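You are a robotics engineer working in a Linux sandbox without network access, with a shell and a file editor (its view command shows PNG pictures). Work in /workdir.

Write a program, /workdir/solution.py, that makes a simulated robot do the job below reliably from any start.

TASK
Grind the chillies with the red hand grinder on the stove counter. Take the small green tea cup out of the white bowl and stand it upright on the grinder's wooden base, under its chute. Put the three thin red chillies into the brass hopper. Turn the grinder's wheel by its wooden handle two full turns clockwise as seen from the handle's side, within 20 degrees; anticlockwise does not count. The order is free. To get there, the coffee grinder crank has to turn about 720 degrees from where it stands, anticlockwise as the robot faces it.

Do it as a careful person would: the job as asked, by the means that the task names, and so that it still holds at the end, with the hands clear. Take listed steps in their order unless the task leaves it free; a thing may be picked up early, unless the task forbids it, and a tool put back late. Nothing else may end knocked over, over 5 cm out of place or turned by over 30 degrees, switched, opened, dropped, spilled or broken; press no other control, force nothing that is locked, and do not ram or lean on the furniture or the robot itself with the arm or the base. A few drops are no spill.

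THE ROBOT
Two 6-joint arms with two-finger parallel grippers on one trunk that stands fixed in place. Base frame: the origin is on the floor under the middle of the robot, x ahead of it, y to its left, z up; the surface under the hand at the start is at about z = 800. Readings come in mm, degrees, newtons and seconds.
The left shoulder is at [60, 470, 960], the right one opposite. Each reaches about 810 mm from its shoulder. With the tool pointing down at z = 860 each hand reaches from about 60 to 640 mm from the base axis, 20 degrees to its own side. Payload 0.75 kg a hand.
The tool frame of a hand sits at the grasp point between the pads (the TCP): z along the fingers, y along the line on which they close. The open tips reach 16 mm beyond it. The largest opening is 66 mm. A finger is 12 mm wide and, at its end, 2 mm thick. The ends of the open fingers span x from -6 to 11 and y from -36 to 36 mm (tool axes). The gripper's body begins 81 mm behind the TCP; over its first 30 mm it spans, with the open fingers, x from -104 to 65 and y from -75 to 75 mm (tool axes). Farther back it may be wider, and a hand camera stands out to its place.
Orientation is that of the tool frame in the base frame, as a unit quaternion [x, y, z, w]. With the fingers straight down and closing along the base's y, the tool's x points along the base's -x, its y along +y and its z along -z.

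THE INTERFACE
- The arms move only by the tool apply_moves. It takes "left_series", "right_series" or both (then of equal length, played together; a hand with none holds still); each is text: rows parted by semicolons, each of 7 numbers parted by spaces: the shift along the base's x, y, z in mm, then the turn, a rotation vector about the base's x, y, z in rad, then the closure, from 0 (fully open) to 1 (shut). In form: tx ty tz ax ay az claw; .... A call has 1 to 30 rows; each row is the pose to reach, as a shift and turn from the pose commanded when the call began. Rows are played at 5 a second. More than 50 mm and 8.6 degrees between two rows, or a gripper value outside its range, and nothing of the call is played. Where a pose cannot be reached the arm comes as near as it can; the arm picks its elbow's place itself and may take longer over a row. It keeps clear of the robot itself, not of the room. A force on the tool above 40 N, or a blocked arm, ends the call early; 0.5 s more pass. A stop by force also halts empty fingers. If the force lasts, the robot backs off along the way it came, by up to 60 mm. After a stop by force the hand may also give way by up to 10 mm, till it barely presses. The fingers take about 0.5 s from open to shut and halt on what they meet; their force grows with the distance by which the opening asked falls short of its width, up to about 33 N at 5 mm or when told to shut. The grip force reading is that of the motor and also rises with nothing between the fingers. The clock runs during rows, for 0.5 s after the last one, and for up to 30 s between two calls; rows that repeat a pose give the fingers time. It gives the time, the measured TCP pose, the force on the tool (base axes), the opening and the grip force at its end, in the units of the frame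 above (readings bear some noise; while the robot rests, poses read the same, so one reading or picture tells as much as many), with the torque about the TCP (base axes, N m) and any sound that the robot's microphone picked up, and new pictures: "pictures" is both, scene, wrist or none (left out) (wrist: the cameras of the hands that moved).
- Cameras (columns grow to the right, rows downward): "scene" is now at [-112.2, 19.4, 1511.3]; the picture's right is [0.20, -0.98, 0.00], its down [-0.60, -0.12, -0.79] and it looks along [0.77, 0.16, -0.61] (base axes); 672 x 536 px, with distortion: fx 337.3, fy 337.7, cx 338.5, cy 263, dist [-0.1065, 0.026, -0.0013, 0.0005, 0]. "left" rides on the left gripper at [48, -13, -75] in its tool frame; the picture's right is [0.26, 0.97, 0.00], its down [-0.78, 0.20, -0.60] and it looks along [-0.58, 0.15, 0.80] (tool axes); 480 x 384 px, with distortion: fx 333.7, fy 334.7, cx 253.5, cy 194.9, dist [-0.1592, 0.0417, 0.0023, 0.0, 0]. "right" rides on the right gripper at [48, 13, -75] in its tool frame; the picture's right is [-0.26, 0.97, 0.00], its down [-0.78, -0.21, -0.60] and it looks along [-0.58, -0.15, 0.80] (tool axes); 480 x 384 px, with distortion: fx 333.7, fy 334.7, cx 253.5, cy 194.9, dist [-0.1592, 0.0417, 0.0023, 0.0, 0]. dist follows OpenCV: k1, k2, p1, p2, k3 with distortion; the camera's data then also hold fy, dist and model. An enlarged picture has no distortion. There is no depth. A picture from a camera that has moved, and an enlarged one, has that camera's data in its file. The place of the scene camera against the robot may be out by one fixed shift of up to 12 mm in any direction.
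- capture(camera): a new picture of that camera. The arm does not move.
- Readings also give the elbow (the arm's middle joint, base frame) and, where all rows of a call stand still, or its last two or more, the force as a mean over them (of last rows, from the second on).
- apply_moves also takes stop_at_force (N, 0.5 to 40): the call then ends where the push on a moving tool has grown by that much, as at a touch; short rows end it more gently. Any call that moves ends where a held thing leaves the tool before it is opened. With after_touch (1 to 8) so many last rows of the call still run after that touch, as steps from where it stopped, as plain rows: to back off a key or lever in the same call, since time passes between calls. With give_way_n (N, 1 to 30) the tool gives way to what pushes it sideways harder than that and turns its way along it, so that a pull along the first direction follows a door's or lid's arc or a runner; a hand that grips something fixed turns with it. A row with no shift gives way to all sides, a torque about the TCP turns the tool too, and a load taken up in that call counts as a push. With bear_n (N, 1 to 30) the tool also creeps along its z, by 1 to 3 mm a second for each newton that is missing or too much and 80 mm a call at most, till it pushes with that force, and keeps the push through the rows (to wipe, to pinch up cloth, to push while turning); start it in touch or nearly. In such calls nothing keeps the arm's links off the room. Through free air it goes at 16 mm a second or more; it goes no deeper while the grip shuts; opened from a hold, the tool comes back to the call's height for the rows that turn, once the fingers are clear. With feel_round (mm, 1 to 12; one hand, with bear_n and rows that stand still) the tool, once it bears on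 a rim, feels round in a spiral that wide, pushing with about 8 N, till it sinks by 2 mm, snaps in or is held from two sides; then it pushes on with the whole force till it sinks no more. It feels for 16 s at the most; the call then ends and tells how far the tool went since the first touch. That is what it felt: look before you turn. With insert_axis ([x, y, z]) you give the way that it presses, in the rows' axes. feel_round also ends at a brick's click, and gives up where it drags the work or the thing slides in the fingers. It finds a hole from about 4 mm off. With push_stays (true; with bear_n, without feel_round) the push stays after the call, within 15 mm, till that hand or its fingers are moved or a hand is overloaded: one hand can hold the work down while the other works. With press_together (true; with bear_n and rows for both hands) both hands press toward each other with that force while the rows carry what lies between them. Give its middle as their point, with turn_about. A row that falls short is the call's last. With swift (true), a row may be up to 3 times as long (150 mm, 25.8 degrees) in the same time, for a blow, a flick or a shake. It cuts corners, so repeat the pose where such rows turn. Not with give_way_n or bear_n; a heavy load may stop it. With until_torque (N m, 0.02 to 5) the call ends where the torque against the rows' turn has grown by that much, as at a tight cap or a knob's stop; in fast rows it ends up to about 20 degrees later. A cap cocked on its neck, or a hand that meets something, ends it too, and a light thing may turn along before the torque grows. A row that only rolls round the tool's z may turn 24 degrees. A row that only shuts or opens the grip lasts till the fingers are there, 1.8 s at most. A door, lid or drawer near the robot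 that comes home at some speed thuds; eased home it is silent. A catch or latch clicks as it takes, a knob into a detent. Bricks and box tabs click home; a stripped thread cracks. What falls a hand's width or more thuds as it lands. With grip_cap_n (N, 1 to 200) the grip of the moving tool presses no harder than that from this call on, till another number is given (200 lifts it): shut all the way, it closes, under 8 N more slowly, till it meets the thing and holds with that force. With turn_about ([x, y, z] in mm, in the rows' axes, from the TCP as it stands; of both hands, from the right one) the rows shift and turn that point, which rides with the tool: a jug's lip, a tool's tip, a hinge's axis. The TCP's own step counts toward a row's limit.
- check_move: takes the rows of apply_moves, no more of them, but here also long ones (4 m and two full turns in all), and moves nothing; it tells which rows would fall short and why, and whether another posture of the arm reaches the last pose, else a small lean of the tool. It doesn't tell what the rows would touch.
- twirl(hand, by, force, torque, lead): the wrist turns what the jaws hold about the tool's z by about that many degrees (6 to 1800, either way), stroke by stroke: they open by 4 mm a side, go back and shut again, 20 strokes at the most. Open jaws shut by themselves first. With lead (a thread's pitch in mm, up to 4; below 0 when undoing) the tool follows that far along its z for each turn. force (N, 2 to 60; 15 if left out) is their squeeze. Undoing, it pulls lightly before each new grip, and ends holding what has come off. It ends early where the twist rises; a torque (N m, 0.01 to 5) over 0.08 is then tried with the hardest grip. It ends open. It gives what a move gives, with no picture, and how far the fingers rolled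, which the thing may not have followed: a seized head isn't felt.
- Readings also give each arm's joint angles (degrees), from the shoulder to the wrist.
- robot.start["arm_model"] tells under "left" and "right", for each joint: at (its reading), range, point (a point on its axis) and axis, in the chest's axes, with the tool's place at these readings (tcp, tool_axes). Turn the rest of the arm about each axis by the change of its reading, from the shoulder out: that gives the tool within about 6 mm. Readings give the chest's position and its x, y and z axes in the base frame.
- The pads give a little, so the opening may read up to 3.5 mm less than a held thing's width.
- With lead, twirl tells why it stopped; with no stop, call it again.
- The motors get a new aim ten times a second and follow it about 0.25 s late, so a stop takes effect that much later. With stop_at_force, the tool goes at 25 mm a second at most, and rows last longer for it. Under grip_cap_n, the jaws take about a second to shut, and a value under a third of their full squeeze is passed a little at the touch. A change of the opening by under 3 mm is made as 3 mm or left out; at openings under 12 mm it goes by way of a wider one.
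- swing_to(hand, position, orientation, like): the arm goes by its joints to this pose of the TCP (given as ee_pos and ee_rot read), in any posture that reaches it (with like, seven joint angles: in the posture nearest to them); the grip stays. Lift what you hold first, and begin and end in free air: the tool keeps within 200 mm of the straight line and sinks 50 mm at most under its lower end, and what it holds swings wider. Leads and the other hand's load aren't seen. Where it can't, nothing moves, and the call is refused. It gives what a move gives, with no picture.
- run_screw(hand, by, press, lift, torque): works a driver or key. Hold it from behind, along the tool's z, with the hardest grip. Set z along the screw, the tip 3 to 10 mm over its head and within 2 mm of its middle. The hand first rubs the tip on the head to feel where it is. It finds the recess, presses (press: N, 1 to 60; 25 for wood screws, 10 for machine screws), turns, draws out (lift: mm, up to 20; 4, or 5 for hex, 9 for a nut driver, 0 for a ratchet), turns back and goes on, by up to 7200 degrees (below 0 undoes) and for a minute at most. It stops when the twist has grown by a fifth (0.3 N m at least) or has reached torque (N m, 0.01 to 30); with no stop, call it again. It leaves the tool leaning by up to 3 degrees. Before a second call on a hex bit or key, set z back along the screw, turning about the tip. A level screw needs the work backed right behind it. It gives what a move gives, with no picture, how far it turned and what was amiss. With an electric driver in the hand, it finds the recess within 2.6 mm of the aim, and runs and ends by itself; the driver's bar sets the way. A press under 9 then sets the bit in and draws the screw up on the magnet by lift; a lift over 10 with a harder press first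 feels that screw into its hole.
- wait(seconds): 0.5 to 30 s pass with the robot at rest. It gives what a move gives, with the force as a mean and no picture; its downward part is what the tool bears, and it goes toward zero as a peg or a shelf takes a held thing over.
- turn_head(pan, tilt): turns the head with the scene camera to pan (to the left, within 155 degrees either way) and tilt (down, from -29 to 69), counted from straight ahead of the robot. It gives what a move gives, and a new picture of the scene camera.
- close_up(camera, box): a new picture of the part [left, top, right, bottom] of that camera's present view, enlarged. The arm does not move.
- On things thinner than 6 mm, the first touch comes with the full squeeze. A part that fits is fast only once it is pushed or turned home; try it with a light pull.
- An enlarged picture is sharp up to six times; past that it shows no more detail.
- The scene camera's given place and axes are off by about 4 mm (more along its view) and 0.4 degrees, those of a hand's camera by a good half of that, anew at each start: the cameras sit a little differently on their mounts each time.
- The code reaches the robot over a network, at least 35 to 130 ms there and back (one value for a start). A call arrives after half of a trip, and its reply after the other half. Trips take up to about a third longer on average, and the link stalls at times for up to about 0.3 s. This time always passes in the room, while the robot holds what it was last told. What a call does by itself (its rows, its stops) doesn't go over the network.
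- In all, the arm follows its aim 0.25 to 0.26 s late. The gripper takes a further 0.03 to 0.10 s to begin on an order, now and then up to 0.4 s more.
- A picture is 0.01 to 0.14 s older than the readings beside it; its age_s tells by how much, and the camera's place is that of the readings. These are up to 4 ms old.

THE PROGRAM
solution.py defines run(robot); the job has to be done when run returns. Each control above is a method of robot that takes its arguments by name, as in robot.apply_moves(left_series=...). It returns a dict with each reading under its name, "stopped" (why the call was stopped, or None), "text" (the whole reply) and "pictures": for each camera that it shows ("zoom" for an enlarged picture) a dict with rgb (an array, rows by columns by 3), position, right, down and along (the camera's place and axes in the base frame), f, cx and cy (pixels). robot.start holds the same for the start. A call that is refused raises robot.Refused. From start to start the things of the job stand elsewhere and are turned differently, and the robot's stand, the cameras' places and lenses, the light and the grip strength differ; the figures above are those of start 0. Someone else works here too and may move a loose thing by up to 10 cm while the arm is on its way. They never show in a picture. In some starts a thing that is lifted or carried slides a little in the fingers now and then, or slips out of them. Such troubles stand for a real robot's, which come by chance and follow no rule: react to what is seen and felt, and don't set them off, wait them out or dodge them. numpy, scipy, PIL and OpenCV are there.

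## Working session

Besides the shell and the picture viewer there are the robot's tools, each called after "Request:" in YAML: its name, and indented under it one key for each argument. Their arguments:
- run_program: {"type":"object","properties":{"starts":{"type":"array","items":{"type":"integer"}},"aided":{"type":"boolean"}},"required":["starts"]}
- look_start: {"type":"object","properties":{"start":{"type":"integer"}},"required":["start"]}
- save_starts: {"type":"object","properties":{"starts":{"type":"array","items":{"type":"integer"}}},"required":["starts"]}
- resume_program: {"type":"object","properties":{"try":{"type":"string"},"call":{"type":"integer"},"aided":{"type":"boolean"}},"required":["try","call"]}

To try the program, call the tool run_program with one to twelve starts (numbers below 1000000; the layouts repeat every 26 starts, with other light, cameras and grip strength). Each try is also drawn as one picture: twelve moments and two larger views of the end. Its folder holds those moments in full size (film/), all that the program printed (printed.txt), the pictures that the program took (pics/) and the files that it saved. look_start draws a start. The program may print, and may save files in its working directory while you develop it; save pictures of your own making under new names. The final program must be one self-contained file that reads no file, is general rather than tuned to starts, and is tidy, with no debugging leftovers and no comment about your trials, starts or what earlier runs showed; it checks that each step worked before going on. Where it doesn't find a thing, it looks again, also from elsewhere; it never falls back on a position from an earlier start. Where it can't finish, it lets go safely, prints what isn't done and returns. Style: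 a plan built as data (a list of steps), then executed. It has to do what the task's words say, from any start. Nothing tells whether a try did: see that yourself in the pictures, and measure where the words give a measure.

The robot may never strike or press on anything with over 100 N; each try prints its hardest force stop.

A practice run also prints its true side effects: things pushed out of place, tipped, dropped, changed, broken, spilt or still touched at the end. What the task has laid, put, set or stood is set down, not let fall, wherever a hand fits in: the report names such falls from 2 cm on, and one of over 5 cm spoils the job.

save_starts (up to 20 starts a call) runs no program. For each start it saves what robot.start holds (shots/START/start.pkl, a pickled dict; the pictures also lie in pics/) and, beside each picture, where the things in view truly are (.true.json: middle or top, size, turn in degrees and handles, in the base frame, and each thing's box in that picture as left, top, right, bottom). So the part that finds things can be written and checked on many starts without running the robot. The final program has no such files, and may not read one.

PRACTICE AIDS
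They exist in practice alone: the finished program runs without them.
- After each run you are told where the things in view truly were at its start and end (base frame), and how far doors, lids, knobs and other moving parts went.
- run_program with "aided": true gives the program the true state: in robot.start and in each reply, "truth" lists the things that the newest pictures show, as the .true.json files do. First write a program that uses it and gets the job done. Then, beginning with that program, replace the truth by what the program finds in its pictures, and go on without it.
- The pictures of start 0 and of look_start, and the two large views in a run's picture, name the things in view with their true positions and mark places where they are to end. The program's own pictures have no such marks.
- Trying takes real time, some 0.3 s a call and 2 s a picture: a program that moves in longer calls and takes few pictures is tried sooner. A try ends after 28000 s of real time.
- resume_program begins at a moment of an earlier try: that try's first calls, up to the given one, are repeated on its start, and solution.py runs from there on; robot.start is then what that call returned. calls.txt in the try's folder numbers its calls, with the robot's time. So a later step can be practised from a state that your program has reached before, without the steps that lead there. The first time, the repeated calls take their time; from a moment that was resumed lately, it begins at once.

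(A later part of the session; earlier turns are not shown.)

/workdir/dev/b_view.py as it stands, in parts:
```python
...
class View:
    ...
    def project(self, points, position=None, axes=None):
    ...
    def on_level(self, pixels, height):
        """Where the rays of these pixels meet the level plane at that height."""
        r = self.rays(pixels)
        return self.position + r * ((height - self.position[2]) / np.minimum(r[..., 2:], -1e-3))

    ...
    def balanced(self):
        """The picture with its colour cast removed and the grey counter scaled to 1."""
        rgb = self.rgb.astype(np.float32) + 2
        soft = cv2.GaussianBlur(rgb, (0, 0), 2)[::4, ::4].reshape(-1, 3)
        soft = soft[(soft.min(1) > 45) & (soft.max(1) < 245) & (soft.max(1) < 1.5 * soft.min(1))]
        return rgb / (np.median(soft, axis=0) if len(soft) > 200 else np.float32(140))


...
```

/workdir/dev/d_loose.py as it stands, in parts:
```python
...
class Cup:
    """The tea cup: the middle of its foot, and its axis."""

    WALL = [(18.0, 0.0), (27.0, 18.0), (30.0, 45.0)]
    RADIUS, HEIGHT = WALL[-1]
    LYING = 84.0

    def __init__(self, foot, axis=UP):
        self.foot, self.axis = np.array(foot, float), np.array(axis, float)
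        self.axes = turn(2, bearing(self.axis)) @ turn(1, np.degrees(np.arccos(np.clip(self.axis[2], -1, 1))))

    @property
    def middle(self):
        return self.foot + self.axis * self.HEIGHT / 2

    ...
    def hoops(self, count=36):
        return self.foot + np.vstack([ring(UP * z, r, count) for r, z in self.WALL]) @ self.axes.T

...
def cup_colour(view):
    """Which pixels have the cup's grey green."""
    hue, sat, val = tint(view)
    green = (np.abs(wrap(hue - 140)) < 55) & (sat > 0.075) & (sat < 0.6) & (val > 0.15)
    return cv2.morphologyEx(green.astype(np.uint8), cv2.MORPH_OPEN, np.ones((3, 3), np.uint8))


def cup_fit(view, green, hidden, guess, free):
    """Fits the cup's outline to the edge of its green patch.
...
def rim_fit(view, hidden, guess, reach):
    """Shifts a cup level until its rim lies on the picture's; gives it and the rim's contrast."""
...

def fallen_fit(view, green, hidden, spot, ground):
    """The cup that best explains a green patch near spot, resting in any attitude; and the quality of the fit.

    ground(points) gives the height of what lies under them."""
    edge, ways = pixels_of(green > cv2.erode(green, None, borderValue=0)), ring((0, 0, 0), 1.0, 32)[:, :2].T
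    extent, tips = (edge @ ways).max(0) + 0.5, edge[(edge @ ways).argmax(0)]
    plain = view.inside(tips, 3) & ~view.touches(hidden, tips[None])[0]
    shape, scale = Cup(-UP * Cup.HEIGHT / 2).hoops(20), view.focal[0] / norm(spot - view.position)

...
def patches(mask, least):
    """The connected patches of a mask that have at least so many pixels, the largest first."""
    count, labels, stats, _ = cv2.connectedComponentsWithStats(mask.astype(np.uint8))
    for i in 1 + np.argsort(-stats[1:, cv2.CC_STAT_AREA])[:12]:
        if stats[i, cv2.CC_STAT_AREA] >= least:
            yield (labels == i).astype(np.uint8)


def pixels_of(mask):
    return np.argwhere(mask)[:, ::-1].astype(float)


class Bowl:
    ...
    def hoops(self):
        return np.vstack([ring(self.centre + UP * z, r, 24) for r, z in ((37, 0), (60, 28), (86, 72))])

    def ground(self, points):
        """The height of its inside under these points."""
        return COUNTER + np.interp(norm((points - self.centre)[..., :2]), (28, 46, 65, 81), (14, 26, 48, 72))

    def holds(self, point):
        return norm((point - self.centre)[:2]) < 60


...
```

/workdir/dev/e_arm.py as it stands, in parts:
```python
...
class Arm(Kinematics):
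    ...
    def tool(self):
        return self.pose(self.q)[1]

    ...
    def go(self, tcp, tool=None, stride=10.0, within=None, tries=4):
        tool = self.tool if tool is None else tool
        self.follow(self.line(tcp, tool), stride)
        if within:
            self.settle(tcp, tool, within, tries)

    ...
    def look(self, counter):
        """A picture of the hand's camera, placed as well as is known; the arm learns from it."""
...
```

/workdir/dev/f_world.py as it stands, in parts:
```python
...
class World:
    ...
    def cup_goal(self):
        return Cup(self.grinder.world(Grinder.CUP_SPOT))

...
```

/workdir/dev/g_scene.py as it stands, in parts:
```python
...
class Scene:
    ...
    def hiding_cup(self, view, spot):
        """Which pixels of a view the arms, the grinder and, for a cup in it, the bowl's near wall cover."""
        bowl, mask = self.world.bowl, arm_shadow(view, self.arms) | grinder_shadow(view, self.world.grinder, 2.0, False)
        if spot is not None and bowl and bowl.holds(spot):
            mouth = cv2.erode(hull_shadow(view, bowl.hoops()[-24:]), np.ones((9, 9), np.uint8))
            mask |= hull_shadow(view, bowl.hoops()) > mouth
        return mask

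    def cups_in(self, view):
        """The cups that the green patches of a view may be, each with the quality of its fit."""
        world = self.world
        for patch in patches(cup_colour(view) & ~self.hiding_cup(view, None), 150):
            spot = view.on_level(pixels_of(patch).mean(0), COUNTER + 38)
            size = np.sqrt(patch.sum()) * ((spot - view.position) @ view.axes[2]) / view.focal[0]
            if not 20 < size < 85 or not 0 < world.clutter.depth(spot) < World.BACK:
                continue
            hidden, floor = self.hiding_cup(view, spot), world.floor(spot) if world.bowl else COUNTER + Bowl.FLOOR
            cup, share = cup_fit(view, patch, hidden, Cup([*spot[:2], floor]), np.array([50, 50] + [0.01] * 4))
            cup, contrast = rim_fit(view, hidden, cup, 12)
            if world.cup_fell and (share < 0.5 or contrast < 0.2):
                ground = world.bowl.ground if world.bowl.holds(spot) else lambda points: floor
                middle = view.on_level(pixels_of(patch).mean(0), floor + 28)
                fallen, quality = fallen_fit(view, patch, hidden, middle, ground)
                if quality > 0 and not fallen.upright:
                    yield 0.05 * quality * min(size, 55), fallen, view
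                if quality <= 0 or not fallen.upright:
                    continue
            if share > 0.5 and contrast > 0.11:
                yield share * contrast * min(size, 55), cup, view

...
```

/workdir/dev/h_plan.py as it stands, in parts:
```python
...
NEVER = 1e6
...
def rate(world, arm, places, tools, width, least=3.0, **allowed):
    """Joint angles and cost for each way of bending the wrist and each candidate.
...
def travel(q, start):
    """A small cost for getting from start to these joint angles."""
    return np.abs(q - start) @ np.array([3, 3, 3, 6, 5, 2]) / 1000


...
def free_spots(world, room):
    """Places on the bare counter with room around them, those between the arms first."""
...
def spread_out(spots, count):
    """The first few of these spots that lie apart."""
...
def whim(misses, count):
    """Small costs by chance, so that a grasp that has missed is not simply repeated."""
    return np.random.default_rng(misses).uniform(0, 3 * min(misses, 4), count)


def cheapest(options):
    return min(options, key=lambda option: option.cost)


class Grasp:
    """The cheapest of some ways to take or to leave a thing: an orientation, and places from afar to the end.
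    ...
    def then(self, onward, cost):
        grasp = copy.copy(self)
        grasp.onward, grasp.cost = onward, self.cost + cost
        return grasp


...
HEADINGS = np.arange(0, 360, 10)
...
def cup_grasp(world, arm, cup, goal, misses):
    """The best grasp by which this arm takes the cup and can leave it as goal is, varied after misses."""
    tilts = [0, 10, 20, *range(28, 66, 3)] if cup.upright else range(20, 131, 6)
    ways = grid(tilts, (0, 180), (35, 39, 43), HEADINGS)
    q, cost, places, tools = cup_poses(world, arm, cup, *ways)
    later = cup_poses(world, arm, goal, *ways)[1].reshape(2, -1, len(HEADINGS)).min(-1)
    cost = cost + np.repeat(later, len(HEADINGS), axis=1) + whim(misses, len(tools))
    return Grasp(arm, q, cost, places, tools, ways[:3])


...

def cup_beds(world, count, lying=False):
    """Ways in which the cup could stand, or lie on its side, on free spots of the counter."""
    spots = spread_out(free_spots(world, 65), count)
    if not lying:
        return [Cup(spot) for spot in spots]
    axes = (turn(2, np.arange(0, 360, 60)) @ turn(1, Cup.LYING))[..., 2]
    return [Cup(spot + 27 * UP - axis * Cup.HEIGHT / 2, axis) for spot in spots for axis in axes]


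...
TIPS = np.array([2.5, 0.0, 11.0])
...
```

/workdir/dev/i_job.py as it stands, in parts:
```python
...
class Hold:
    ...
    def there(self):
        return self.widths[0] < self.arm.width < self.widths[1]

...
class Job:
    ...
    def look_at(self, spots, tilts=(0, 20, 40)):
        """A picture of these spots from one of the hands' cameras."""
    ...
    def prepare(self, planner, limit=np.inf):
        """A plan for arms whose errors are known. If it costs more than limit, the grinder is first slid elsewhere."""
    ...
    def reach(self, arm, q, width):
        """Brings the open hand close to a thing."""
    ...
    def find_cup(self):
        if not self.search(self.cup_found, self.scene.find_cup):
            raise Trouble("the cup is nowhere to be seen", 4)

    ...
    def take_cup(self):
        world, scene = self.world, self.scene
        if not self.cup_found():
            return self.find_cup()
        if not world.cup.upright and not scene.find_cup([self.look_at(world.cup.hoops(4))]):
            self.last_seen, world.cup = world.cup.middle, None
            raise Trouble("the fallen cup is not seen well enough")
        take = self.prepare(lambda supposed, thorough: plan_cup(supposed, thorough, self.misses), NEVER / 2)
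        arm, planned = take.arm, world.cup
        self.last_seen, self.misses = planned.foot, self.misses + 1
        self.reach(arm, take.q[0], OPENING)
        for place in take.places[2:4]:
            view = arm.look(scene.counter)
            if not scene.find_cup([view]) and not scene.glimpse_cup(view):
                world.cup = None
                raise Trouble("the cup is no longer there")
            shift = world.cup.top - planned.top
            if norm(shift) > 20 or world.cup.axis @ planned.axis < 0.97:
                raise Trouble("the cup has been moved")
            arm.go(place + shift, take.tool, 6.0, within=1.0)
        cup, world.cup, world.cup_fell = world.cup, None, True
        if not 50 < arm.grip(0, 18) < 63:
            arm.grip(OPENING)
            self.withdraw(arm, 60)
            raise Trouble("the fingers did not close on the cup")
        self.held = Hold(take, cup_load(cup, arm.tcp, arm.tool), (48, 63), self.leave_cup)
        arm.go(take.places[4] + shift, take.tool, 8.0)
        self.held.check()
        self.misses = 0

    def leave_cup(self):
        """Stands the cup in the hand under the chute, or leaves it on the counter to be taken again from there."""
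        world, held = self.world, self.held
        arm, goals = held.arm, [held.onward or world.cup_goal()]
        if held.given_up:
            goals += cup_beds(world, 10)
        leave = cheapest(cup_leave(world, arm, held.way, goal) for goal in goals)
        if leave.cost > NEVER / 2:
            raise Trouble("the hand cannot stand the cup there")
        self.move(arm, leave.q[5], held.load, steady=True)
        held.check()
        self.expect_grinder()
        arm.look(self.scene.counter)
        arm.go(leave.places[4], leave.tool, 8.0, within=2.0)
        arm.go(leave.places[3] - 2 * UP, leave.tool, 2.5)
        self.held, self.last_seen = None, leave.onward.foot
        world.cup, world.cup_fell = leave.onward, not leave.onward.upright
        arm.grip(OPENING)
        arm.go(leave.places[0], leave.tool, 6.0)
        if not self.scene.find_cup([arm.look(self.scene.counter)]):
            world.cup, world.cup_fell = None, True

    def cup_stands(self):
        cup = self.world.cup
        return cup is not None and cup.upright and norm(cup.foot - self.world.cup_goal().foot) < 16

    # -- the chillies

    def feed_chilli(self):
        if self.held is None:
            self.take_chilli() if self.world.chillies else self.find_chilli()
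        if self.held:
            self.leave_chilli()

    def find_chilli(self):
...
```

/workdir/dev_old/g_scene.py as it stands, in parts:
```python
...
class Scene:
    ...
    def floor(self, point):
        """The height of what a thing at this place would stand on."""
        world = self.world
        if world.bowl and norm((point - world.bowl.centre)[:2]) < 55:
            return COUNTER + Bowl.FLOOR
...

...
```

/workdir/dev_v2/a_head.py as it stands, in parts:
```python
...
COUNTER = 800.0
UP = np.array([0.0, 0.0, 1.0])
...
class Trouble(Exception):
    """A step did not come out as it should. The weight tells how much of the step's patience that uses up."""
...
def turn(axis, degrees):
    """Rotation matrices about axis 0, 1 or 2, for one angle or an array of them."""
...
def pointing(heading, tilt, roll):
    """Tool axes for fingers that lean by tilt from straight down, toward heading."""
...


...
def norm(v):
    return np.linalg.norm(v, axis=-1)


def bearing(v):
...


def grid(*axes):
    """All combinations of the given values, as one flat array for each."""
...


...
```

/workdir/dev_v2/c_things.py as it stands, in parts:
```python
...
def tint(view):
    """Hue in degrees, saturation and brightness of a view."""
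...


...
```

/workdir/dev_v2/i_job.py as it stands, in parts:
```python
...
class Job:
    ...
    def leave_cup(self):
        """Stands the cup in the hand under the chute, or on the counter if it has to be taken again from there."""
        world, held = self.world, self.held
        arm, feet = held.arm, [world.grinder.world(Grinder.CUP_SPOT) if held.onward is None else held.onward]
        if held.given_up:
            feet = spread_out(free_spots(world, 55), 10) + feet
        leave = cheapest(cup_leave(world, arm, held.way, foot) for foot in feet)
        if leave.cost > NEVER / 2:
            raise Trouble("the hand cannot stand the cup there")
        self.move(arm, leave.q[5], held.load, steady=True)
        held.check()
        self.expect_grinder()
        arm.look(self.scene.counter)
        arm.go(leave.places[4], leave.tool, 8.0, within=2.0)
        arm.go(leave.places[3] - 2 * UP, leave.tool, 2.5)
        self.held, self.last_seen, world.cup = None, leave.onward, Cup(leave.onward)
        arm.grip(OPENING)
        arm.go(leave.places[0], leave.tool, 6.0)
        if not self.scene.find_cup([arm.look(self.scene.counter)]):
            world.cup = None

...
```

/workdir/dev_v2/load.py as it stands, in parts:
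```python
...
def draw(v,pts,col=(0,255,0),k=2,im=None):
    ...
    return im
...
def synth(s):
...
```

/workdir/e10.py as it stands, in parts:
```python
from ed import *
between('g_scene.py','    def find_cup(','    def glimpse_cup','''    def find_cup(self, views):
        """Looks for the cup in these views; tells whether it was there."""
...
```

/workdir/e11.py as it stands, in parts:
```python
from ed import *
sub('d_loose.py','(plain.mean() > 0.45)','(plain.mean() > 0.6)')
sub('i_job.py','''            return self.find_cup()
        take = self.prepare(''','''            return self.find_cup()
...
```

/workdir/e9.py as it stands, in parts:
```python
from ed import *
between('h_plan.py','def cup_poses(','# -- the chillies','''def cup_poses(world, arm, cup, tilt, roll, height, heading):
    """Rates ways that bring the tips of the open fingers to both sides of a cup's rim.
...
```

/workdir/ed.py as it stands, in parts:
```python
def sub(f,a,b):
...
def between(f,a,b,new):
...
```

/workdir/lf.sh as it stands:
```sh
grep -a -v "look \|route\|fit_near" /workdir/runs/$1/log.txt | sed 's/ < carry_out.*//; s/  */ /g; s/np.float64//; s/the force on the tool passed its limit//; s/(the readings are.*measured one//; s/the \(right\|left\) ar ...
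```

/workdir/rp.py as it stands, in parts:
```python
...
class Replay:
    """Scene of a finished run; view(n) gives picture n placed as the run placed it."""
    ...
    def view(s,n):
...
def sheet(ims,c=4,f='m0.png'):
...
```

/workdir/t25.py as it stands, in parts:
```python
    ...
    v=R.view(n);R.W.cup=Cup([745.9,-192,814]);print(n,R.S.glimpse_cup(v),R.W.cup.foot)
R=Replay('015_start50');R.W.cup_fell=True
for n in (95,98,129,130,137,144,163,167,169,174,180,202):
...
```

Request:
run_program:
  starts: [1,4,7]

```text
start 1: the program ran to its end; ended at 164 s after 106 calls; force stops 0; side effects: none; picture: runs/018_start1/film.png
truly, at the start (base frame, mm): tea cup middle [635.0, -86.0, 837.0], turned -90.0 degrees; coffee grinder chute top [432.0, 66.0, 818.0], turned 36.0 degrees; chilli middle [502.0, -129.0, 805.0], turned 94.0 degrees; coffee grinder middle [402.0, 109.0, 936.0], turned 36.0 degrees; chilli middle [513.0, 365.0, 805.0], turned -75.0 degrees; chilli middle [469.0, -277.0, 805.0], turned 136.0 degrees; coffee grinder crank middle [440.0, 157.0, 962.0], turned to 0.1 degrees (shut 0.0, open 360.0); hob right zone button middle [600.0, 490.0, 860.0], slid to -0.0 (shut 0.0, open 2.0); annatto oil bottle middle [660.0, -485.0, 918.0], turned -90.0 degrees; hob plus button middle [600.0, 620.0, 860.0], slid to -0.0 (shut 0.0, open 2.0)
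truly, at the end (base frame, mm): tea cup middle [435.0, 65.0, 841.0], turned -39.0 degrees; coffee grinder chute top [432.0, 66.0, 818.0], turned 36.0 degrees; chilli middle [502.0, -129.0, 805.0], turned 94.0 degrees; coffee grinder middle [402.0, 109.0, 936.0], turned 36.0 degrees; chilli middle [513.0, 365.0, 805.0], turned -75.0 degrees; chilli middle [469.0, -277.0, 805.0], turned 136.0 degrees; coffee grinder crank middle [440.0, 157.0, 962.0], turned to 0.1 degrees (shut 0.0, open 360.0); hob right zone button middle [600.0, 490.0, 860.0], slid to -0.0 (shut 0.0, open 2.0); annatto oil bottle middle [660.0, -485.0, 918.0], turned -90.0 degrees; hob plus button middle [600.0, 620.0, 860.0], slid to -0.0 (shut 0.0, open 2.0)
truly, parts that move: coffee grinder crank turns from 0 (shut) to 360 (open) degrees: 0.1 at the start, 0.1 to 0.1 on the way, 0.1 at the end; hob right zone button slides from 0 (shut) to 2 (open) mm: -0 at the start, -0 to -0 on the way, -0 at the end; hob plus button slides from 0 (shut) to 2 (open) mm: -0 at the start, -0 to -0 on the way, -0 at the end
While trying to stand the cup under the chute: dropped on purpose.
While trying to stand the cup under the chute: dropped on purpose.
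Not done: put the chillies into the hopper.
Done: stand the cup under the chute.
Not done: turn the wheel twice.
Done: put the grinder back.
Done: draw the hands back.

start 4: the program ran to its end; ended at 320 s after 139 calls; force stops 0; side effects: bar teacup tipped; bar teacup was dropped, not set down; tea cup was let fall 8 cm into its place; picture: runs/018_start4/film.png
truly, at the start (base frame, mm): tea cup middle [685.0, -136.0, 837.0], turned -90.0 degrees; coffee grinder chute top [468.0, 30.0, 818.0], turned -90.0 degrees; chilli middle [581.0, -315.0, 805.0], turned 109.0 degrees; coffee grinder middle [520.0, 30.0, 936.0], turned -90.0 degrees; chilli middle [557.0, 251.0, 805.0], turned 51.0 degrees; chilli middle [539.0, -199.0, 805.0], turned 66.0 degrees; coffee grinder crank middle [537.0, -29.0, 962.0], turned to 0.1 degrees (shut 0.0, open 360.0)
truly, at the end (base frame, mm): tea cup middle [682.0, -129.0, 839.0], turned 1.0 degrees; coffee grinder chute top [468.0, 30.0, 818.0], turned -90.0 degrees; chilli middle [581.0, -315.0, 805.0], turned 109.0 degrees; coffee grinder middle [520.0, 30.0, 936.0], turned -90.0 degrees; chilli middle [557.0, 251.0, 805.0], turned 51.0 degrees; chilli middle [539.0, -199.0, 805.0], turned 66.0 degrees; coffee grinder crank middle [537.0, -29.0, 962.0], turned to 0.1 degrees (shut 0.0, open 360.0)
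truly, parts that move: coffee grinder crank turns from 0 (shut) to 360 (open) degrees: 0.1 at the start, 0.1 to 0.1 on the way, 0.1 at the end
While trying to stand the cup under the chute: dropped on purpose.
While trying to stand the cup under the chute: the fallen cup is not seen well enough.
While trying to stand the cup under the chute: no hand gets there.
While trying to stand the cup under the chute: the fallen cup is not seen well enough.
While trying to stand the cup under the chute: the fallen cup is not seen well enough.
While trying to stand the cup under the chute: no hand gets there.
While trying to stand the cup under the chute: the fallen cup is not seen well enough.
While trying to stand the cup under the chute: no hand gets there.
While trying to stand the cup under the chute: the fallen cup is not seen well enough.
While trying to stand the cup under the chute: the fallen cup is not seen well enough.
While trying to stand the cup under the chute: no hand gets there.
Not done: put the chillies into the hopper.
Not done: stand the cup under the chute.
Not done: turn the wheel twice.
Done: put the grinder back.
Done: draw the hands back.

start 7: the program ran to its end; ended at 338 s after 155 calls; force stops 0; side effects: none; picture: runs/018_start7/film.png
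truly, at the start (base frame, mm): tea cup middle [635.0, -186.0, 837.0], turned -90.0 degrees; coffee grinder chute top [400.0, -26.0, 818.0], turned -149.0 degrees; chilli middle [493.0, -314.0, 805.0], turned 155.0 degrees; coffee grinder middle [427.0, -70.0, 936.0], turned -149.0 degrees; chilli middle [441.0, 103.0, 805.0], turned -145.0 degrees; chilli middle [511.0, -254.0, 805.0], turned -170.0 degrees; coffee grinder crank middle [384.0, -116.0, 962.0], turned to 0.1 degrees (shut 0.0, open 360.0); hob plus button middle [600.0, 520.0, 860.0], slid to -0.0 (shut 0.0, open 2.0); hob right zone button middle [600.0, 390.0, 860.0], slid to -0.0 (shut 0.0, open 2.0); hob power button middle [600.0, 590.0, 860.0], slid to -0.0 (shut 0.0, open 2.0)
truly, at the end (base frame, mm): tea cup middle [401.0, -26.0, 841.0], turned 12.0 degrees; coffee grinder chute top [400.0, -26.0, 818.0], turned -149.0 degrees; chilli middle [493.0, -314.0, 805.0], turned 155.0 degrees; coffee grinder middle [427.0, -70.0, 936.0], turned -149.0 degrees; chilli middle [441.0, 103.0, 805.0], turned -145.0 degrees; chilli middle [511.0, -254.0, 805.0], turned -170.0 degrees; coffee grinder crank middle [384.0, -116.0, 962.0], turned to 0.1 degrees (shut 0.0, open 360.0); hob plus button middle [600.0, 520.0, 860.0], slid to -0.0 (shut 0.0, open 2.0); hob right zone button middle [600.0, 390.0, 860.0], slid to -0.0 (shut 0.0, open 2.0); hob power button middle [600.0, 590.0, 860.0], slid to -0.0 (shut 0.0, open 2.0)
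truly, parts that move: coffee grinder crank turns from 0 (shut) to 360 (open) degrees: 0.1 at the start, 0.1 to 0.1 on the way, 0.1 at the end; hob plus button slides from 0 (shut) to 2 (open) mm: -0 at the start, -0 to -0 on the way, -0 at the end; hob right zone button slides from 0 (shut) to 2 (open) mm: -0 at the start, -0 to -0 on the way, -0 at the end; hob power button slides from 0 (shut) to 2 (open) mm: -0 at the start, -0 to -0 on the way, -0 at the end
While trying to stand the cup under the chute: dropped on purpose.
While trying to stand the cup under the chute: dropped on purpose.
Not done: put the chillies into the hopper.
Done: stand the cup under the chute.
Not done: turn the wheel twice.
Done: put the grinder back.
Done: draw the hands back.
```

```bash
cd /workdir; for s in 1 4 7; do echo == $s; sh lf.sh 018_start$s 1 200 150 | grep -v "FORCE\|settle\|find_chillies\|survey"; done; ls runs/018_start4/pics | grep "right.png\|left.png" | tr '\n' ' '
```

```text
== 1
 10 1 find_cup True [619.7 -80.3 814. ] (10s)
 18 33 prepare right 10.2 way [37, 0, 39] z [ 48 36 -79] at [617 -81 860] onward None (56s)
 21 40 find_cup True [619.9 -79.6 814. ] 
 27 48 find_cup True [619.3 -79.6 814. ] 
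 30 52 grip ('right', (0, 18), 58.0) (6s)
 34 64 DROPPED
 34 64 TROUBLE dropped on purpose < _leave < stand_cup
 44 71 find_cup True [609.5 -66.1 814. ] 
 44 71 prepare right 11.5 way [40, 0, 35] z [ 44 46 -76] at [607 -67 855] onward None 
 47 80 find_cup True [608.5 -66.9 814. ] 
 53 88 find_cup True [609. -67.5 814. ] 
 59 95 grip ('right', (0, 18), 58.1) (5s)
 63 106 DROPPED
 63 106 TROUBLE dropped on purpose < _leave < stand_cup
 73 113 find_cup True [635.6 -79.9 814. ] 
 73 113 prepare right 12.0 way [49, 180, 35] z [ 75 7 -65] at [628 -80 851] onward None 
 76 123 find_cup True [635.7 -80.7 814. ] 
 82 130 find_cup True [637.7 -79.2 814. ] 
 88 138 grip ('right', (0, 18), 56.4) (4s)
 97 155 find_cup True [422. 70. 818.] 
106 163 find_cup True [422.5 69.8 818. ] 
106 163 END
== 4
 10 1 find_cup True [ 673.9 -122.2 814. ] (9s)
 18 34 prepare right 13.5 way [49, 0, 35] z [ 69 29 -65] at [ 670 -123 855] onward None (56s)
 21 42 find_cup True [ 686.1 -118.8 814. ] 
 27 50 find_cup True [ 686.3 -119.2 814. ] 
 33 57 grip ('right', (0, 18), 53.0) (6s)
 37 68 DROPPED
 37 68 TROUBLE dropped on purpose < _leave < stand_cup
 47 75 find_cup True [ 668. -134. 837.3] [-16 93 31] 
 49 82 find_cup False [ 668. -134. 837.3] [-16 93 31] 
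 49 82 TROUBLE the fallen cup is not seen well enough < take_cup < stand_cup
 58 88 find_cup True [ 668.6 -134.1 836.1] [-15 92 33] (4s)
 62 98 find_cup True [ 677.2 -129.3 828.1] [-21 84 49] 
 62 98 TROUBLE no hand gets there < prepare < take_cup < stand_cup
 66 132 find_cup False [ 677.2 -129.3 828.1] [-21 84 49] 
 66 132 TROUBLE the fallen cup is not seen well enough < take_cup < stand_cup
 75 139 find_cup True [ 666.8 -133.8 838.1] [-16 93 31] 
 77 146 find_cup False [ 666.8 -133.8 838.1] [-16 93 31] 
 77 146 TROUBLE the fallen cup is not seen well enough < take_cup < stand_cup
 86 153 find_cup True [ 666.6 -133.9 838. ] [-15 93 31] 
 88 160 find_cup True [ 676.5 -131. 829.2] [-19 86 46] 
 88 160 TROUBLE no hand gets there < prepare < take_cup < stand_cup
 98 200 find_cup False [ 676.5 -131. 829.2] [-19 86 46] 
 98 200 TROUBLE the fallen cup is not seen well enough < take_cup < stand_cup
107 205 find_cup True [ 667.9 -134. 836.6] [-15 93 33] (4s)
109 214 find_cup True [ 675.3 -132.8 828.7] [-15 87 46] 
109 214 TROUBLE no hand gets there < prepare < take_cup < stand_cup
113 249 find_cup False [ 675.3 -132.8 828.7] [-15 87 46] 
113 249 TROUBLE the fallen cup is not seen well enough < take_cup < stand_cup
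125 260 find_cup True [ 667.2 -133.8 837.4] [-15 93 32] (4s)
127 268 find_cup False [ 667.2 -133.8 837.4] [-15 93 32] 
127 268 TROUBLE the fallen cup is not seen well enough < take_cup < stand_cup
136 275 find_cup True [ 667.6 -134. 836.8] [-15 92 33] (4s)
138 284 find_cup True [ 673. -138.3 840.2] [-14 97 18] 
138 284 TROUBLE no hand gets there < prepare < take_cup < stand_cup
139 320 END
== 7
 9 1 find_cup False None 
 16 1 find_cup False None 
 26 30 find_cup False None 
 28 38 find_cup False None 
 31 47 find_cup False None 
 34 52 find_cup True [ 646.2 -187. 814. ] (4s)
 34 52 prepare right 7.9 way [20, 180, 35] z [ 26 21 -93] at [ 642 -190 854] onward (array([350.5, 80. , 800. ]), array([0., 0., 1.])) (30s)
 38 94 find_cup True [ 646.7 -185.9 814.2] 
 41 98 find_cup True [ 646.8 -186. 814. ] 
 47 106 grip ('right', (0, 18), 57.4) (4s)
 51 117 DROPPED
 51 117 TROUBLE dropped on purpose < _leave < stand_cup
 60 123 find_cup False None 
 63 130 find_cup True [ 659.6 -197.3 814. ] 
 63 130 prepare right 10.8 way [28, 0, 35] z [ 46 -3 -88] at [ 658 -197 856] onward (array([350.5, 80. , 800. ]), array([0., 0., 1.])) (28s)
 66 164 find_cup True [ 660. -196.9 814. ] 
 72 172 find_cup True [ 660.5 -197.7 814. ] 
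 74 175 grip ('right', (0, 18), 53.5) (5s)
 78 187 DROPPED
 78 187 TROUBLE dropped on purpose < _leave < stand_cup
 87 193 find_cup False None 
 90 199 find_cup True [ 625.6 -187.1 814. ] 
 90 199 prepare right 9.3 way [20, 0, 35] z [ 34 3 -93] at [ 625 -187 856] onward (array([350.5, 80. , 800. ]), array([0., 0., 1.])) (32s)
 93 234 find_cup True [ 625.7 -188. 814. ] 
 99 241 find_cup True [ 627.5 -187.5 814. ] 
101 245 grip ('right', (0, 18), 53.5) (5s)
111 269 find_cup True [346.5 78.4 800. ] 
119 295 prepare left 1.0 way [46, 0, 35] z [ -1 -71 -69] at [346 81 841] onward None (88s)
122 306 find_cup True [346.8 81.2 800. ] 
126 312 find_cup True [347.2 77.4 800. ] 
130 317 grip ('left', (0, 18), 58.4) (5s)
140 330 find_cup False [414.1 -25.2 818. ] 
148 336 find_cup True [413.9 -25.2 818. ] 
155 336 find_cup True [414.4 -25.4 818. ] 
155 336 END
000_left.png 000_right.png 015_right.png 018_right.png 022_right.png 026_right.png 033_right.png 060_right.png 075_right.png 080_right.png 093_right.png 105_right.png 116_right.png 128_right.png 133_right.png 148_right.png 160_right.png 
```

```bash
cd /workdir; cat > t27.py <<'EOF'
exec(open('rp.py').read())
ims=[]
R=Replay('018_start4');W=R.W;S=R.S;print(W.bowl.centre)
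for n in (60,75,80,93,105,116,128,133,148,160):
    try: v=R.view(n)
    except IndexError: continue
    im=v.rgb[...,::-1].copy()
    for patch in patches(cup_colour(v) & ~S.hiding_cup(v, None), 150):
        spot = v.on_level(pixels_of(patch).mean(0), COUNTER + 38)
        size = np.sqrt(patch.sum()) * ((spot - v.position) @ v.axes[2]) / v.focal[0]
        if not W.bowl.holds(spot) or size<15: continue
        hidden=S.hiding_cup(v,spot)
        cup,q=fallen_fit(v,patch,hidden,v.on_level(pixels_of(patch).mean(0), 842),W.bowl.ground)
        c2,share=cup_fit(v, patch, hidden, Cup([*spot[:2], 814]), np.array([50, 50] + [0.01] * 4));c2,con=rim_fit(v,hidden,c2,12)
        print(n,spot,'size %.0f q %.2f'%(size,q),cup.middle,np.int32(100*cup.axis),'| upright %.2f %.2f'%(share,con))
        im[patch>0]=im[patch>0]*0.7+(0,70,0);im[hidden>0]=im[hidden>0]*0.6+(90,0,0)
        draw(v,cup.hoops(),(0,0,255),1,im);draw(v,W.bowl.hoops()[-24:],(255,0,0),1,im)
    ims.append(im)
sheet(ims)
EOF
python3 t27.py
```

```text
[ 670.6 -120.8  800. ]
60 [ 665.  -111.7  838. ] size 57 q -0.33 [ 649.3 -121.2  844.4] [95 18 21] | upright 0.70 0.09
75 [ 672.4 -106.4  838. ] size 49 q 0.98 [ 672.5 -110.4  839.1] [-20  86  46] | upright 0.73 0.04
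75 [ 634.4 -126.   838. ] size 17 q -1.29 [ 654.8 -122.4  840.8] [94 28 16] | upright 0.10 0.09
80 [ 664.4 -113.4  838. ] size 57 q -0.15 [ 670.  -115.6  843.1] [-6 98 14] | upright 0.74 0.09
93 [ 663.1 -113.5  838. ] size 59 q -0.76 [ 669.9 -115.8  843.2] [-1 99 10] | upright 0.70 0.09
105 [ 672.3 -106.6  838. ] size 50 q 1.09 [ 672.1 -111.8  839.5] [-18  87  44] | upright 0.72 0.04
105 [ 636.7 -129.6  838. ] size 19 q -1.52 [ 655.4 -125.   844.9] [92 38 -4] | upright 0.12 0.08
116 [ 669.8 -109.1  838. ] size 53 q -0.05 [ 654.9 -108.9  848.4] [ 95 -22 -21] | upright 0.71 0.06
116 [ 632.1 -122.1  838. ] size 21 q -1.33 [ 644.3 -116.7  847.4] [89 21 39] | upright 0.14 0.08
128 [ 672.2 -111.   838. ] size 49 q 0.97 [ 671.7 -113.3  839.2] [-15  86  47] | upright 0.69 0.04
128 [ 630.3 -124.5  838. ] size 19 q -1.14 [ 652.  -115.4  843. ] [ 42 -90   1] | upright 0.12 0.10
133 [ 653.8 -116.2  838. ] size 65 q -0.95 [ 660.3 -109.5  848.4] [ 94 -23 -21] | upright 0.61 0.11
148 [ 663.7 -112.9  838. ] size 59 q -0.62 [ 671.1 -116.9  842.2] [-13  97  14] | upright 0.68 0.09
160 [ 668.1 -111.4  838. ] size 54 q 0.25 [ 670.1 -115.9  842.9] [-14  97  17] | upright 0.80 0.09
160 [ 629.5 -121.1  838. ] size 17 q -2.16 [ 649.9 -131.5  847.9] [ 89  39 -20] | upright 0.09 0.08
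```

View /workdir/m0.png

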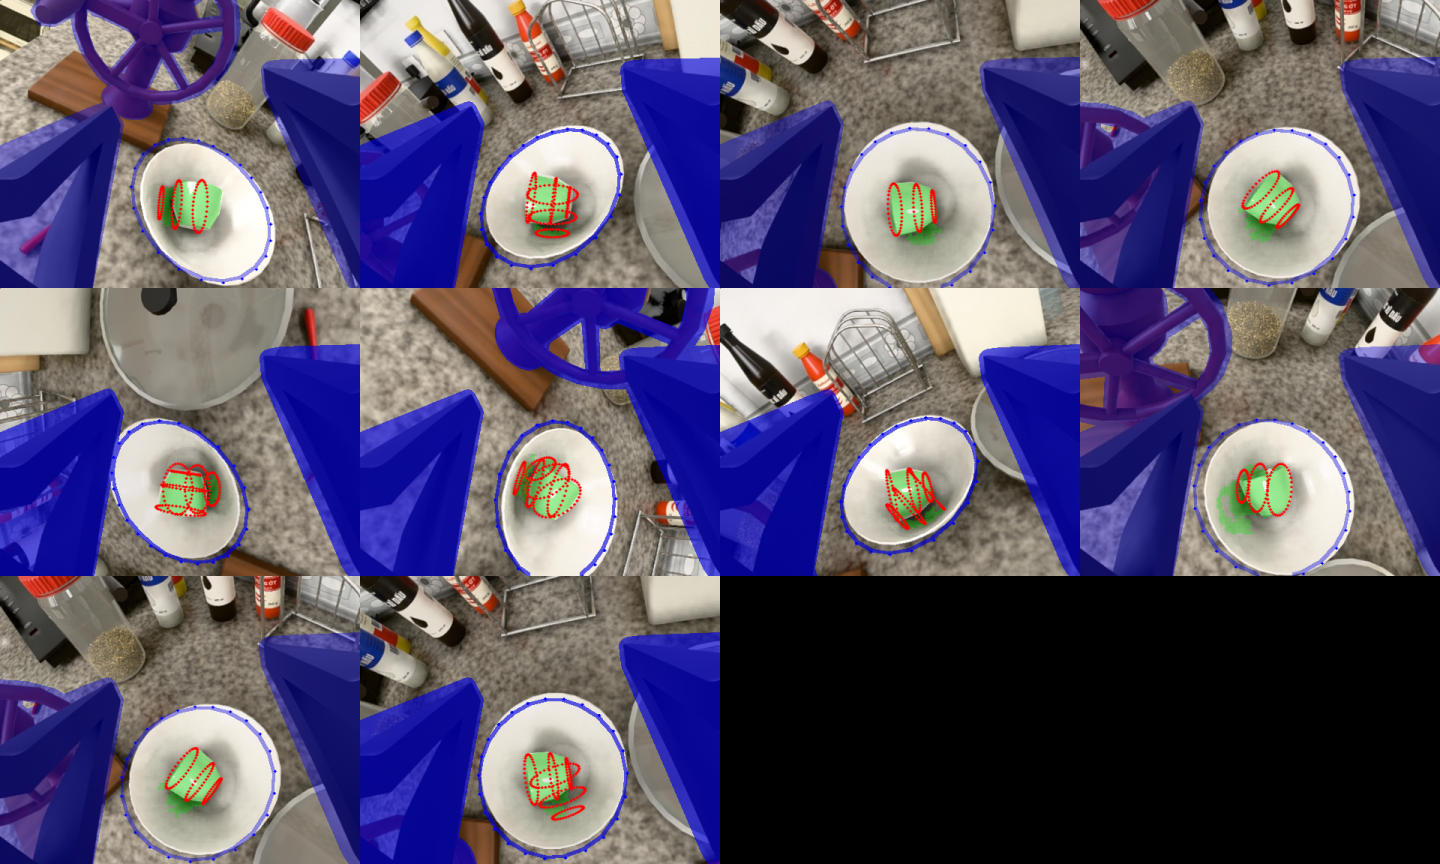

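```bash
cd /workdir; cat > t33.py <<'EOF'
exec(open('rp.py').read())
ims=[]
for run,ns,c in (('018_start4',(60,80,116,133),[670,-115,842]),('015_start50',(137,144,174,180),[690,-238,842])):
  R=Replay(run);a=[];b=[]
  for n in ns:
    v=R.view(n);p=v.project(np.array(c,float));r=int(60*v.focal[0]/norm(v.position-c))
    hue,sat,val=tint(v);bal=cv2.GaussianBlur(v.balanced(),(0,0),0.8)
    g=(bal[...,1]-bal[...,0])/bal[...,1]
    cut=lambda im:cv2.resize(cv2.getRectSubPix(im,(2*r,2*r),tuple(map(float,p))),(360,288))
    a.append(cut(v.rgb[...,::-1].copy()));b.append(cut(cv2.applyColorMap(np.uint8(np.clip(g/0.3,0,1)*255),cv2.COLORMAP_JET)))
  ims+=a+b
sheet(ims)
EOF
python3 t33.py
```

```text
(no output)
```

View /workdir/m0.png

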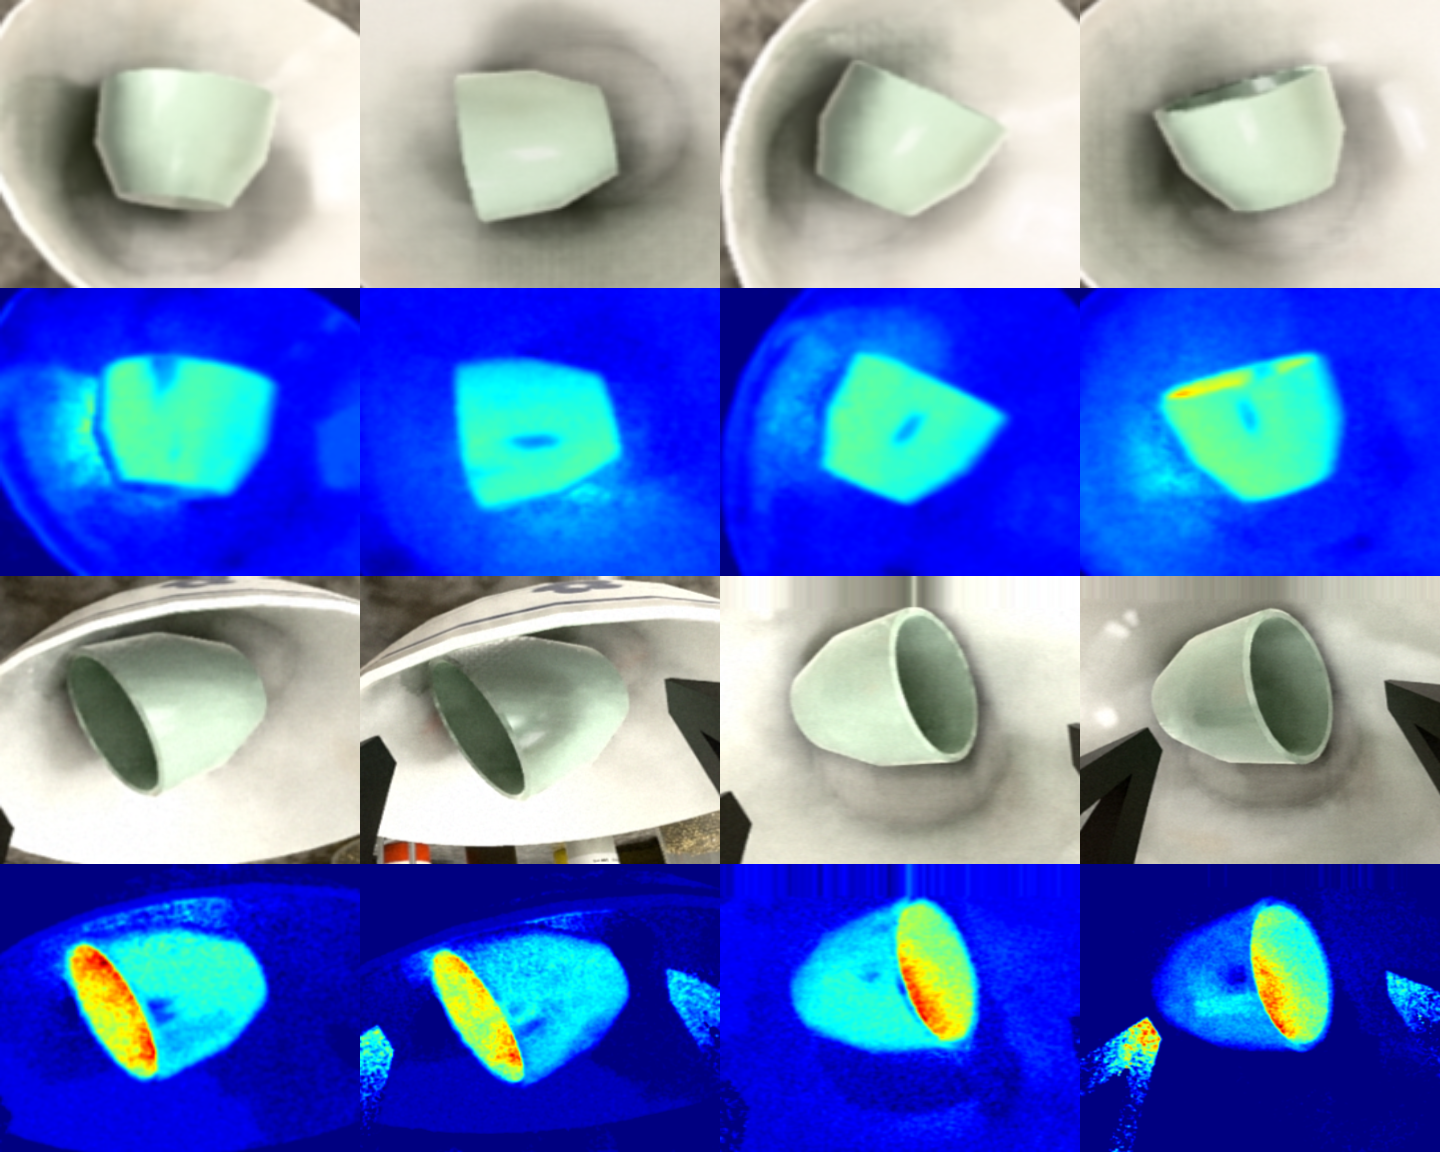

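```bash
cd /workdir; cat > e12.py <<'EOF'
from ed import *
sub('d_loose.py','''def fallen_fit(view, green, hidden, spot, ground):''','''def without_reflections(view, green, hidden):
    """The cup's patch drawn anew, halfway between its own greenness and that of its surroundings."""
    chroma = cv2.GaussianBlur(view.balanced(), (0, 0), 0.8) @ np.float32([-1, 1, 0])
    away = ndimage.distance_transform_edt(green == 0) / np.sqrt(green.sum())
    around = (away > 0.1) & (away < 0.4) & (hidden == 0)
    level = (np.median(chroma[green > 0]) + np.median(chroma[around])) / 2 if around.any() else 0.0
    return next(patches(ndimage.binary_opening((chroma > level) & (away < 0.4) & (hidden == 0)), 100), green)


def fallen_fit(view, green, hidden, spot, ground):''')
sub('g_scene.py','''                middle = view.on_level(pixels_of(patch).mean(0), floor + 28)
''','''                patch = without_reflections(view, patch, hidden)
                middle = view.on_level(pixels_of(patch).mean(0), floor + 28)
''')
sub('d_loose.py','''    LYING = 84.0
''','')
between('h_plan.py','def cup_beds(','# -- the chillies','''def cup_beds(world, count):
    """The cup as it could stand on free spots of the counter."""
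    return [Cup(spot) for spot in spread_out(free_spots(world, 65), count)]


def plan_cup(world, thorough, misses):
    """The grasp that takes the cup to the grinder, or else to a spot from where it can be taken on."""
    def best(cup, goal):
        return cheapest(cup_grasp(world, arm, cup, goal, misses) for arm in world.arms)

    options = [best(world.cup, world.cup_goal())]
    for bed in cup_beds(world, 6) if thorough and options[0].cost > 28 else []:
        take = best(world.cup, bed)
        if take.cost < NEVER / 2:
            options.append(take.then(bed, 4 + best(bed, world.cup_goal()).cost))
    return cheapest(options)


def plan_nudge(world, misses):
    """The way to push a cup that lies in the bowl up its wall, mouth first, so that it slides back on its foot."""
    way = turn(2, bearing(world.cup.axis))[:, 0]
    tools = pointing(*grid(HEADINGS, np.arange(0, 61, 5), np.arange(0, 360, 30)))
    behind = world.cup.foot - 10 * way
    behind[2] = max(world.floor(behind) + 12, world.bowl.ground(behind) + 8)
    tips = np.array([behind + 70 * UP, behind, behind + 30 * way, behind + 52 * way + 8 * UP, behind + 20 * way])
    places, options = tips - (tools @ TIPS)[:, None], []
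    for arm in world.arms:
        q, cost = rate(world, arm, places, tools, 14.0, -1.0, fingers_may=("cup",))
        cost = cost + 20 * np.maximum(-tools[..., 2] @ way, 0) + whim(misses, len(tools)) + travel(q[:, :, 0], arm.q)
        options.append(Grasp(arm, q, cost, places, tools))
    return cheapest(options)


''')
sub('h_plan.py','range(20, 131, 6)','range(20, 93, 4)')
sub('i_job.py','''        if not world.cup.upright and not scene.find_cup([self.look_at(world.cup.hoops(4))]):
            self.last_seen, world.cup = world.cup.middle, None
            raise Trouble("the fallen cup is not seen well enough")
''','''        if not world.cup.upright:
            scene.find_cup([self.look_at(world.cup.hoops(4))])
        if not world.cup.upright and world.bowl.holds(world.cup.middle) and plan_cup(world, True, 0).cost > 25:
            return self.nudge_cup()
''')
sub('i_job.py','''    def leave_cup(self):''','''    def nudge_cup(self):
        """Rights a cup that lies in the bowl where the fingers cannot get round it."""
        world = self.world
        push = self.prepare(lambda supposed, _: plan_nudge(supposed, self.misses))
        self.reach(push.arm, push.q[0], 14.0)
        self.last_seen, self.misses, world.cup = world.cup.middle, self.misses + 1, None
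        push.arm.look(self.scene.counter)
        push.arm.go(push.places[1], push.tool, 6.0, within=2.0)
        for place in (*push.places[2:], push.places[0]):
            push.arm.go(place, push.tool, 4.0)

    def leave_cup(self):''')
sub('i_job.py','''        world.cup, world.cup_fell = leave.onward, not leave.onward.upright
''','''        world.cup, world.cup_fell = leave.onward, False
''')
sub('i_job.py','''        """Stands the cup in the hand under the chute, or leaves it on the counter to be taken again from there."""''','''        """Stands the cup in the hand under the chute, or on the counter if it has to be taken again from there."""''')
EOF
python3 e12.py; cat > t34.py <<'EOF'
exec(open('rp.py').read())
for run,ns in (('018_start4',(60,75,80,93,105,116,128,133,148,160)),('015_start50',(95,129,130,137,144,163,167,169,174,180,202)),('017_start7',(74,79,85))):
  R=Replay(run,bowl=(646,-187));R.W.cup_fell=True
  for n in ns:
    f=list(R.S.cups_in(R.view(n)));print(run,n,*[('%.1f'%q,c.middle,np.int32(100*c.axis).tolist()) for q,c,_ in f])
EOF
python3 t34.py; cat > t30.py <<'EOF'
import os;os.environ['OMP_NUM_THREADS']='1';os.environ['OPENBLAS_NUM_THREADS']='1'
exec(open('dev/load.py').read())
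for s in map(int,sys.argv[1:]):
    W=synth(s);W.chillies=[];b=W.bowl.centre
    for h in range(0,360,45):
        ax=(turn(2,h)@turn(1,70))[:,2];W.cup=Cup(b+[0,0,41]-(18*ax),ax);t=time.time()
        p=plan_nudge(W,0);c=plan_cup(W,False,0)
        print(s,h,p.arm.hand,'nudge %.0f'%min(p.cost,999),np.int32(100*p.tool[:,2]),'grasp %.0f'%min(c.cost,999),'%.0fs'%(time.time()-t),flush=True)
EOF
(python3 t30.py 1 9 > o1.txt &  python3 t30.py 4 25 > o2.txt; wait); paste o1.txt o2.txt
```

```text
018_start4 60 ('2.6', array([ 673.4, -111.1,  840.1]), [-16, 88, 44])
018_start4 75 ('2.1', array([ 673.9, -109.7,  839.2]), [-20, 85, 47])
018_start4 80 ('3.7', array([ 671.6, -112.5,  838.4]), [-13, 88, 44])
018_start4 93 ('4.2', array([ 671.6, -113. ,  839.3]), [-14, 88, 43])
018_start4 105 ('1.8', array([ 673.5, -110.7,  839.2]), [-18, 86, 45])
018_start4 116 ('0.8', array([ 676.9, -112.4,  838.1]), [-20, 87, 43])
018_start4 128 ('0.8', array([ 676.5, -112.7,  839. ]), [-20, 88, 41])
018_start4 133 ('4.5', array([ 671.6, -113.7,  840.2]), [-14, 92, 34])
018_start4 148 ('4.2', array([ 671.7, -113.6,  839. ]), [-14, 90, 39])
018_start4 160 ('3.6', array([ 671.3, -112.4,  838.5]), [-14, 88, 44])
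015_start50 95 ('14.9', array([ 684.2, -227.3,  837.1]), [0, 0, 99])
015_start50 129
015_start50 130 ('2.8', array([ 682.6, -249.5,  843.5]), [57, 81, 1])
015_start50 137 ('3.8', array([ 686.6, -242.8,  842. ]), [58, -67, 45])
015_start50 144 ('3.8', array([ 686.4, -242.7,  842.1]), [59, -67, 44])
015_start50 163 ('7.1', array([ 700.8, -232.8,  842.3]), [-15, -92, 33])
015_start50 167 ('6.6', array([ 700.6, -232.6,  842.1]), [-15, -92, 34])
015_start50 169 ('8.1', array([ 700.3, -233.4,  841.7]), [-15, -92, 35])
015_start50 174 ('7.0', array([ 700.5, -232.7,  842. ]), [-14, -93, 33])
015_start50 180 ('5.0', array([ 701.1, -232.3,  840.5]), [-14, -92, 34])
015_start50 202 ('13.0', array([ 694.1, -257.1,  836.5]), [0, 0, 99])
017_start7 74 ('9.0', array([ 651.8, -186.5,  839.2]), [-58, -74, 31])
017_start7 79
017_start7 85
1 0 right nudge 999 [   0    0 -100] grasp 999 2s	4 0 right nudge 999 [   0    0 -100] grasp 999 2s
1 45 right nudge 999 [   0    0 -100] grasp 999 2s	4 45 right nudge 999 [   0    0 -100] grasp 999 2s
1 90 right nudge 999 [ -8   0 -99] grasp 999 3s	4 90 right nudge 999 [ -8   0 -99] grasp 999 2s
1 135 right nudge 999 [ -7  -4 -99] grasp 999 3s	4 135 right nudge 999 [-15  -8 -98] grasp 999 3s
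1 180 right nudge 999 [-15  -8 -98] grasp 999 3s	4 180 right nudge 999 [-15  -8 -98] grasp 999 3s
1 225 right nudge 999 [-15  -8 -98] grasp 999 3s	4 225 right nudge 999 [-15  -8 -98] grasp 999 2s
1 270 right nudge 999 [ -6  -5 -99] grasp 999 3s	4 270 right nudge 999 [-15  -8 -98] grasp 999 3s
1 315 right nudge 11 [ 38  32 -86] grasp 999 3s	4 315 right nudge 999 [ -4  -7 -99] grasp 999 2s
9 0 right nudge 999 [   0    0 -100] grasp 999 2s	25 0 right nudge 999 [   0    0 -100] grasp 999 2s
9 45 right nudge 999 [   0    0 -100] grasp 999 2s	25 45 right nudge 999 [   0    0 -100] grasp 999 2s
9 90 right nudge 999 [-17   3 -98] grasp 999 2s	25 90 right nudge 999 [-17   0 -98] grasp 999 2s
9 135 right nudge 999 [-16  -5 -98] grasp 999 2s	25 135 right nudge 999 [-16  -5 -98] grasp 999 2s
9 180 right nudge 999 [-16  -5 -98] grasp 999 2s	25 180 right nudge 999 [-15  -8 -98] grasp 999 2s
9 225 right nudge 999 [-16  -5 -98] grasp 999 2s	25 225 right nudge 999 [-15  -8 -98] grasp 999 2s
9 270 right nudge 999 [-16  -5 -98] grasp 999 2s	25 270 right nudge 999 [-15  -8 -98] grasp 999 2s
9 315 right nudge 999 [ -5  -6 -99] grasp 999 2s	25 315 right nudge 999 [ -4  -7 -99] grasp 999 2s
```

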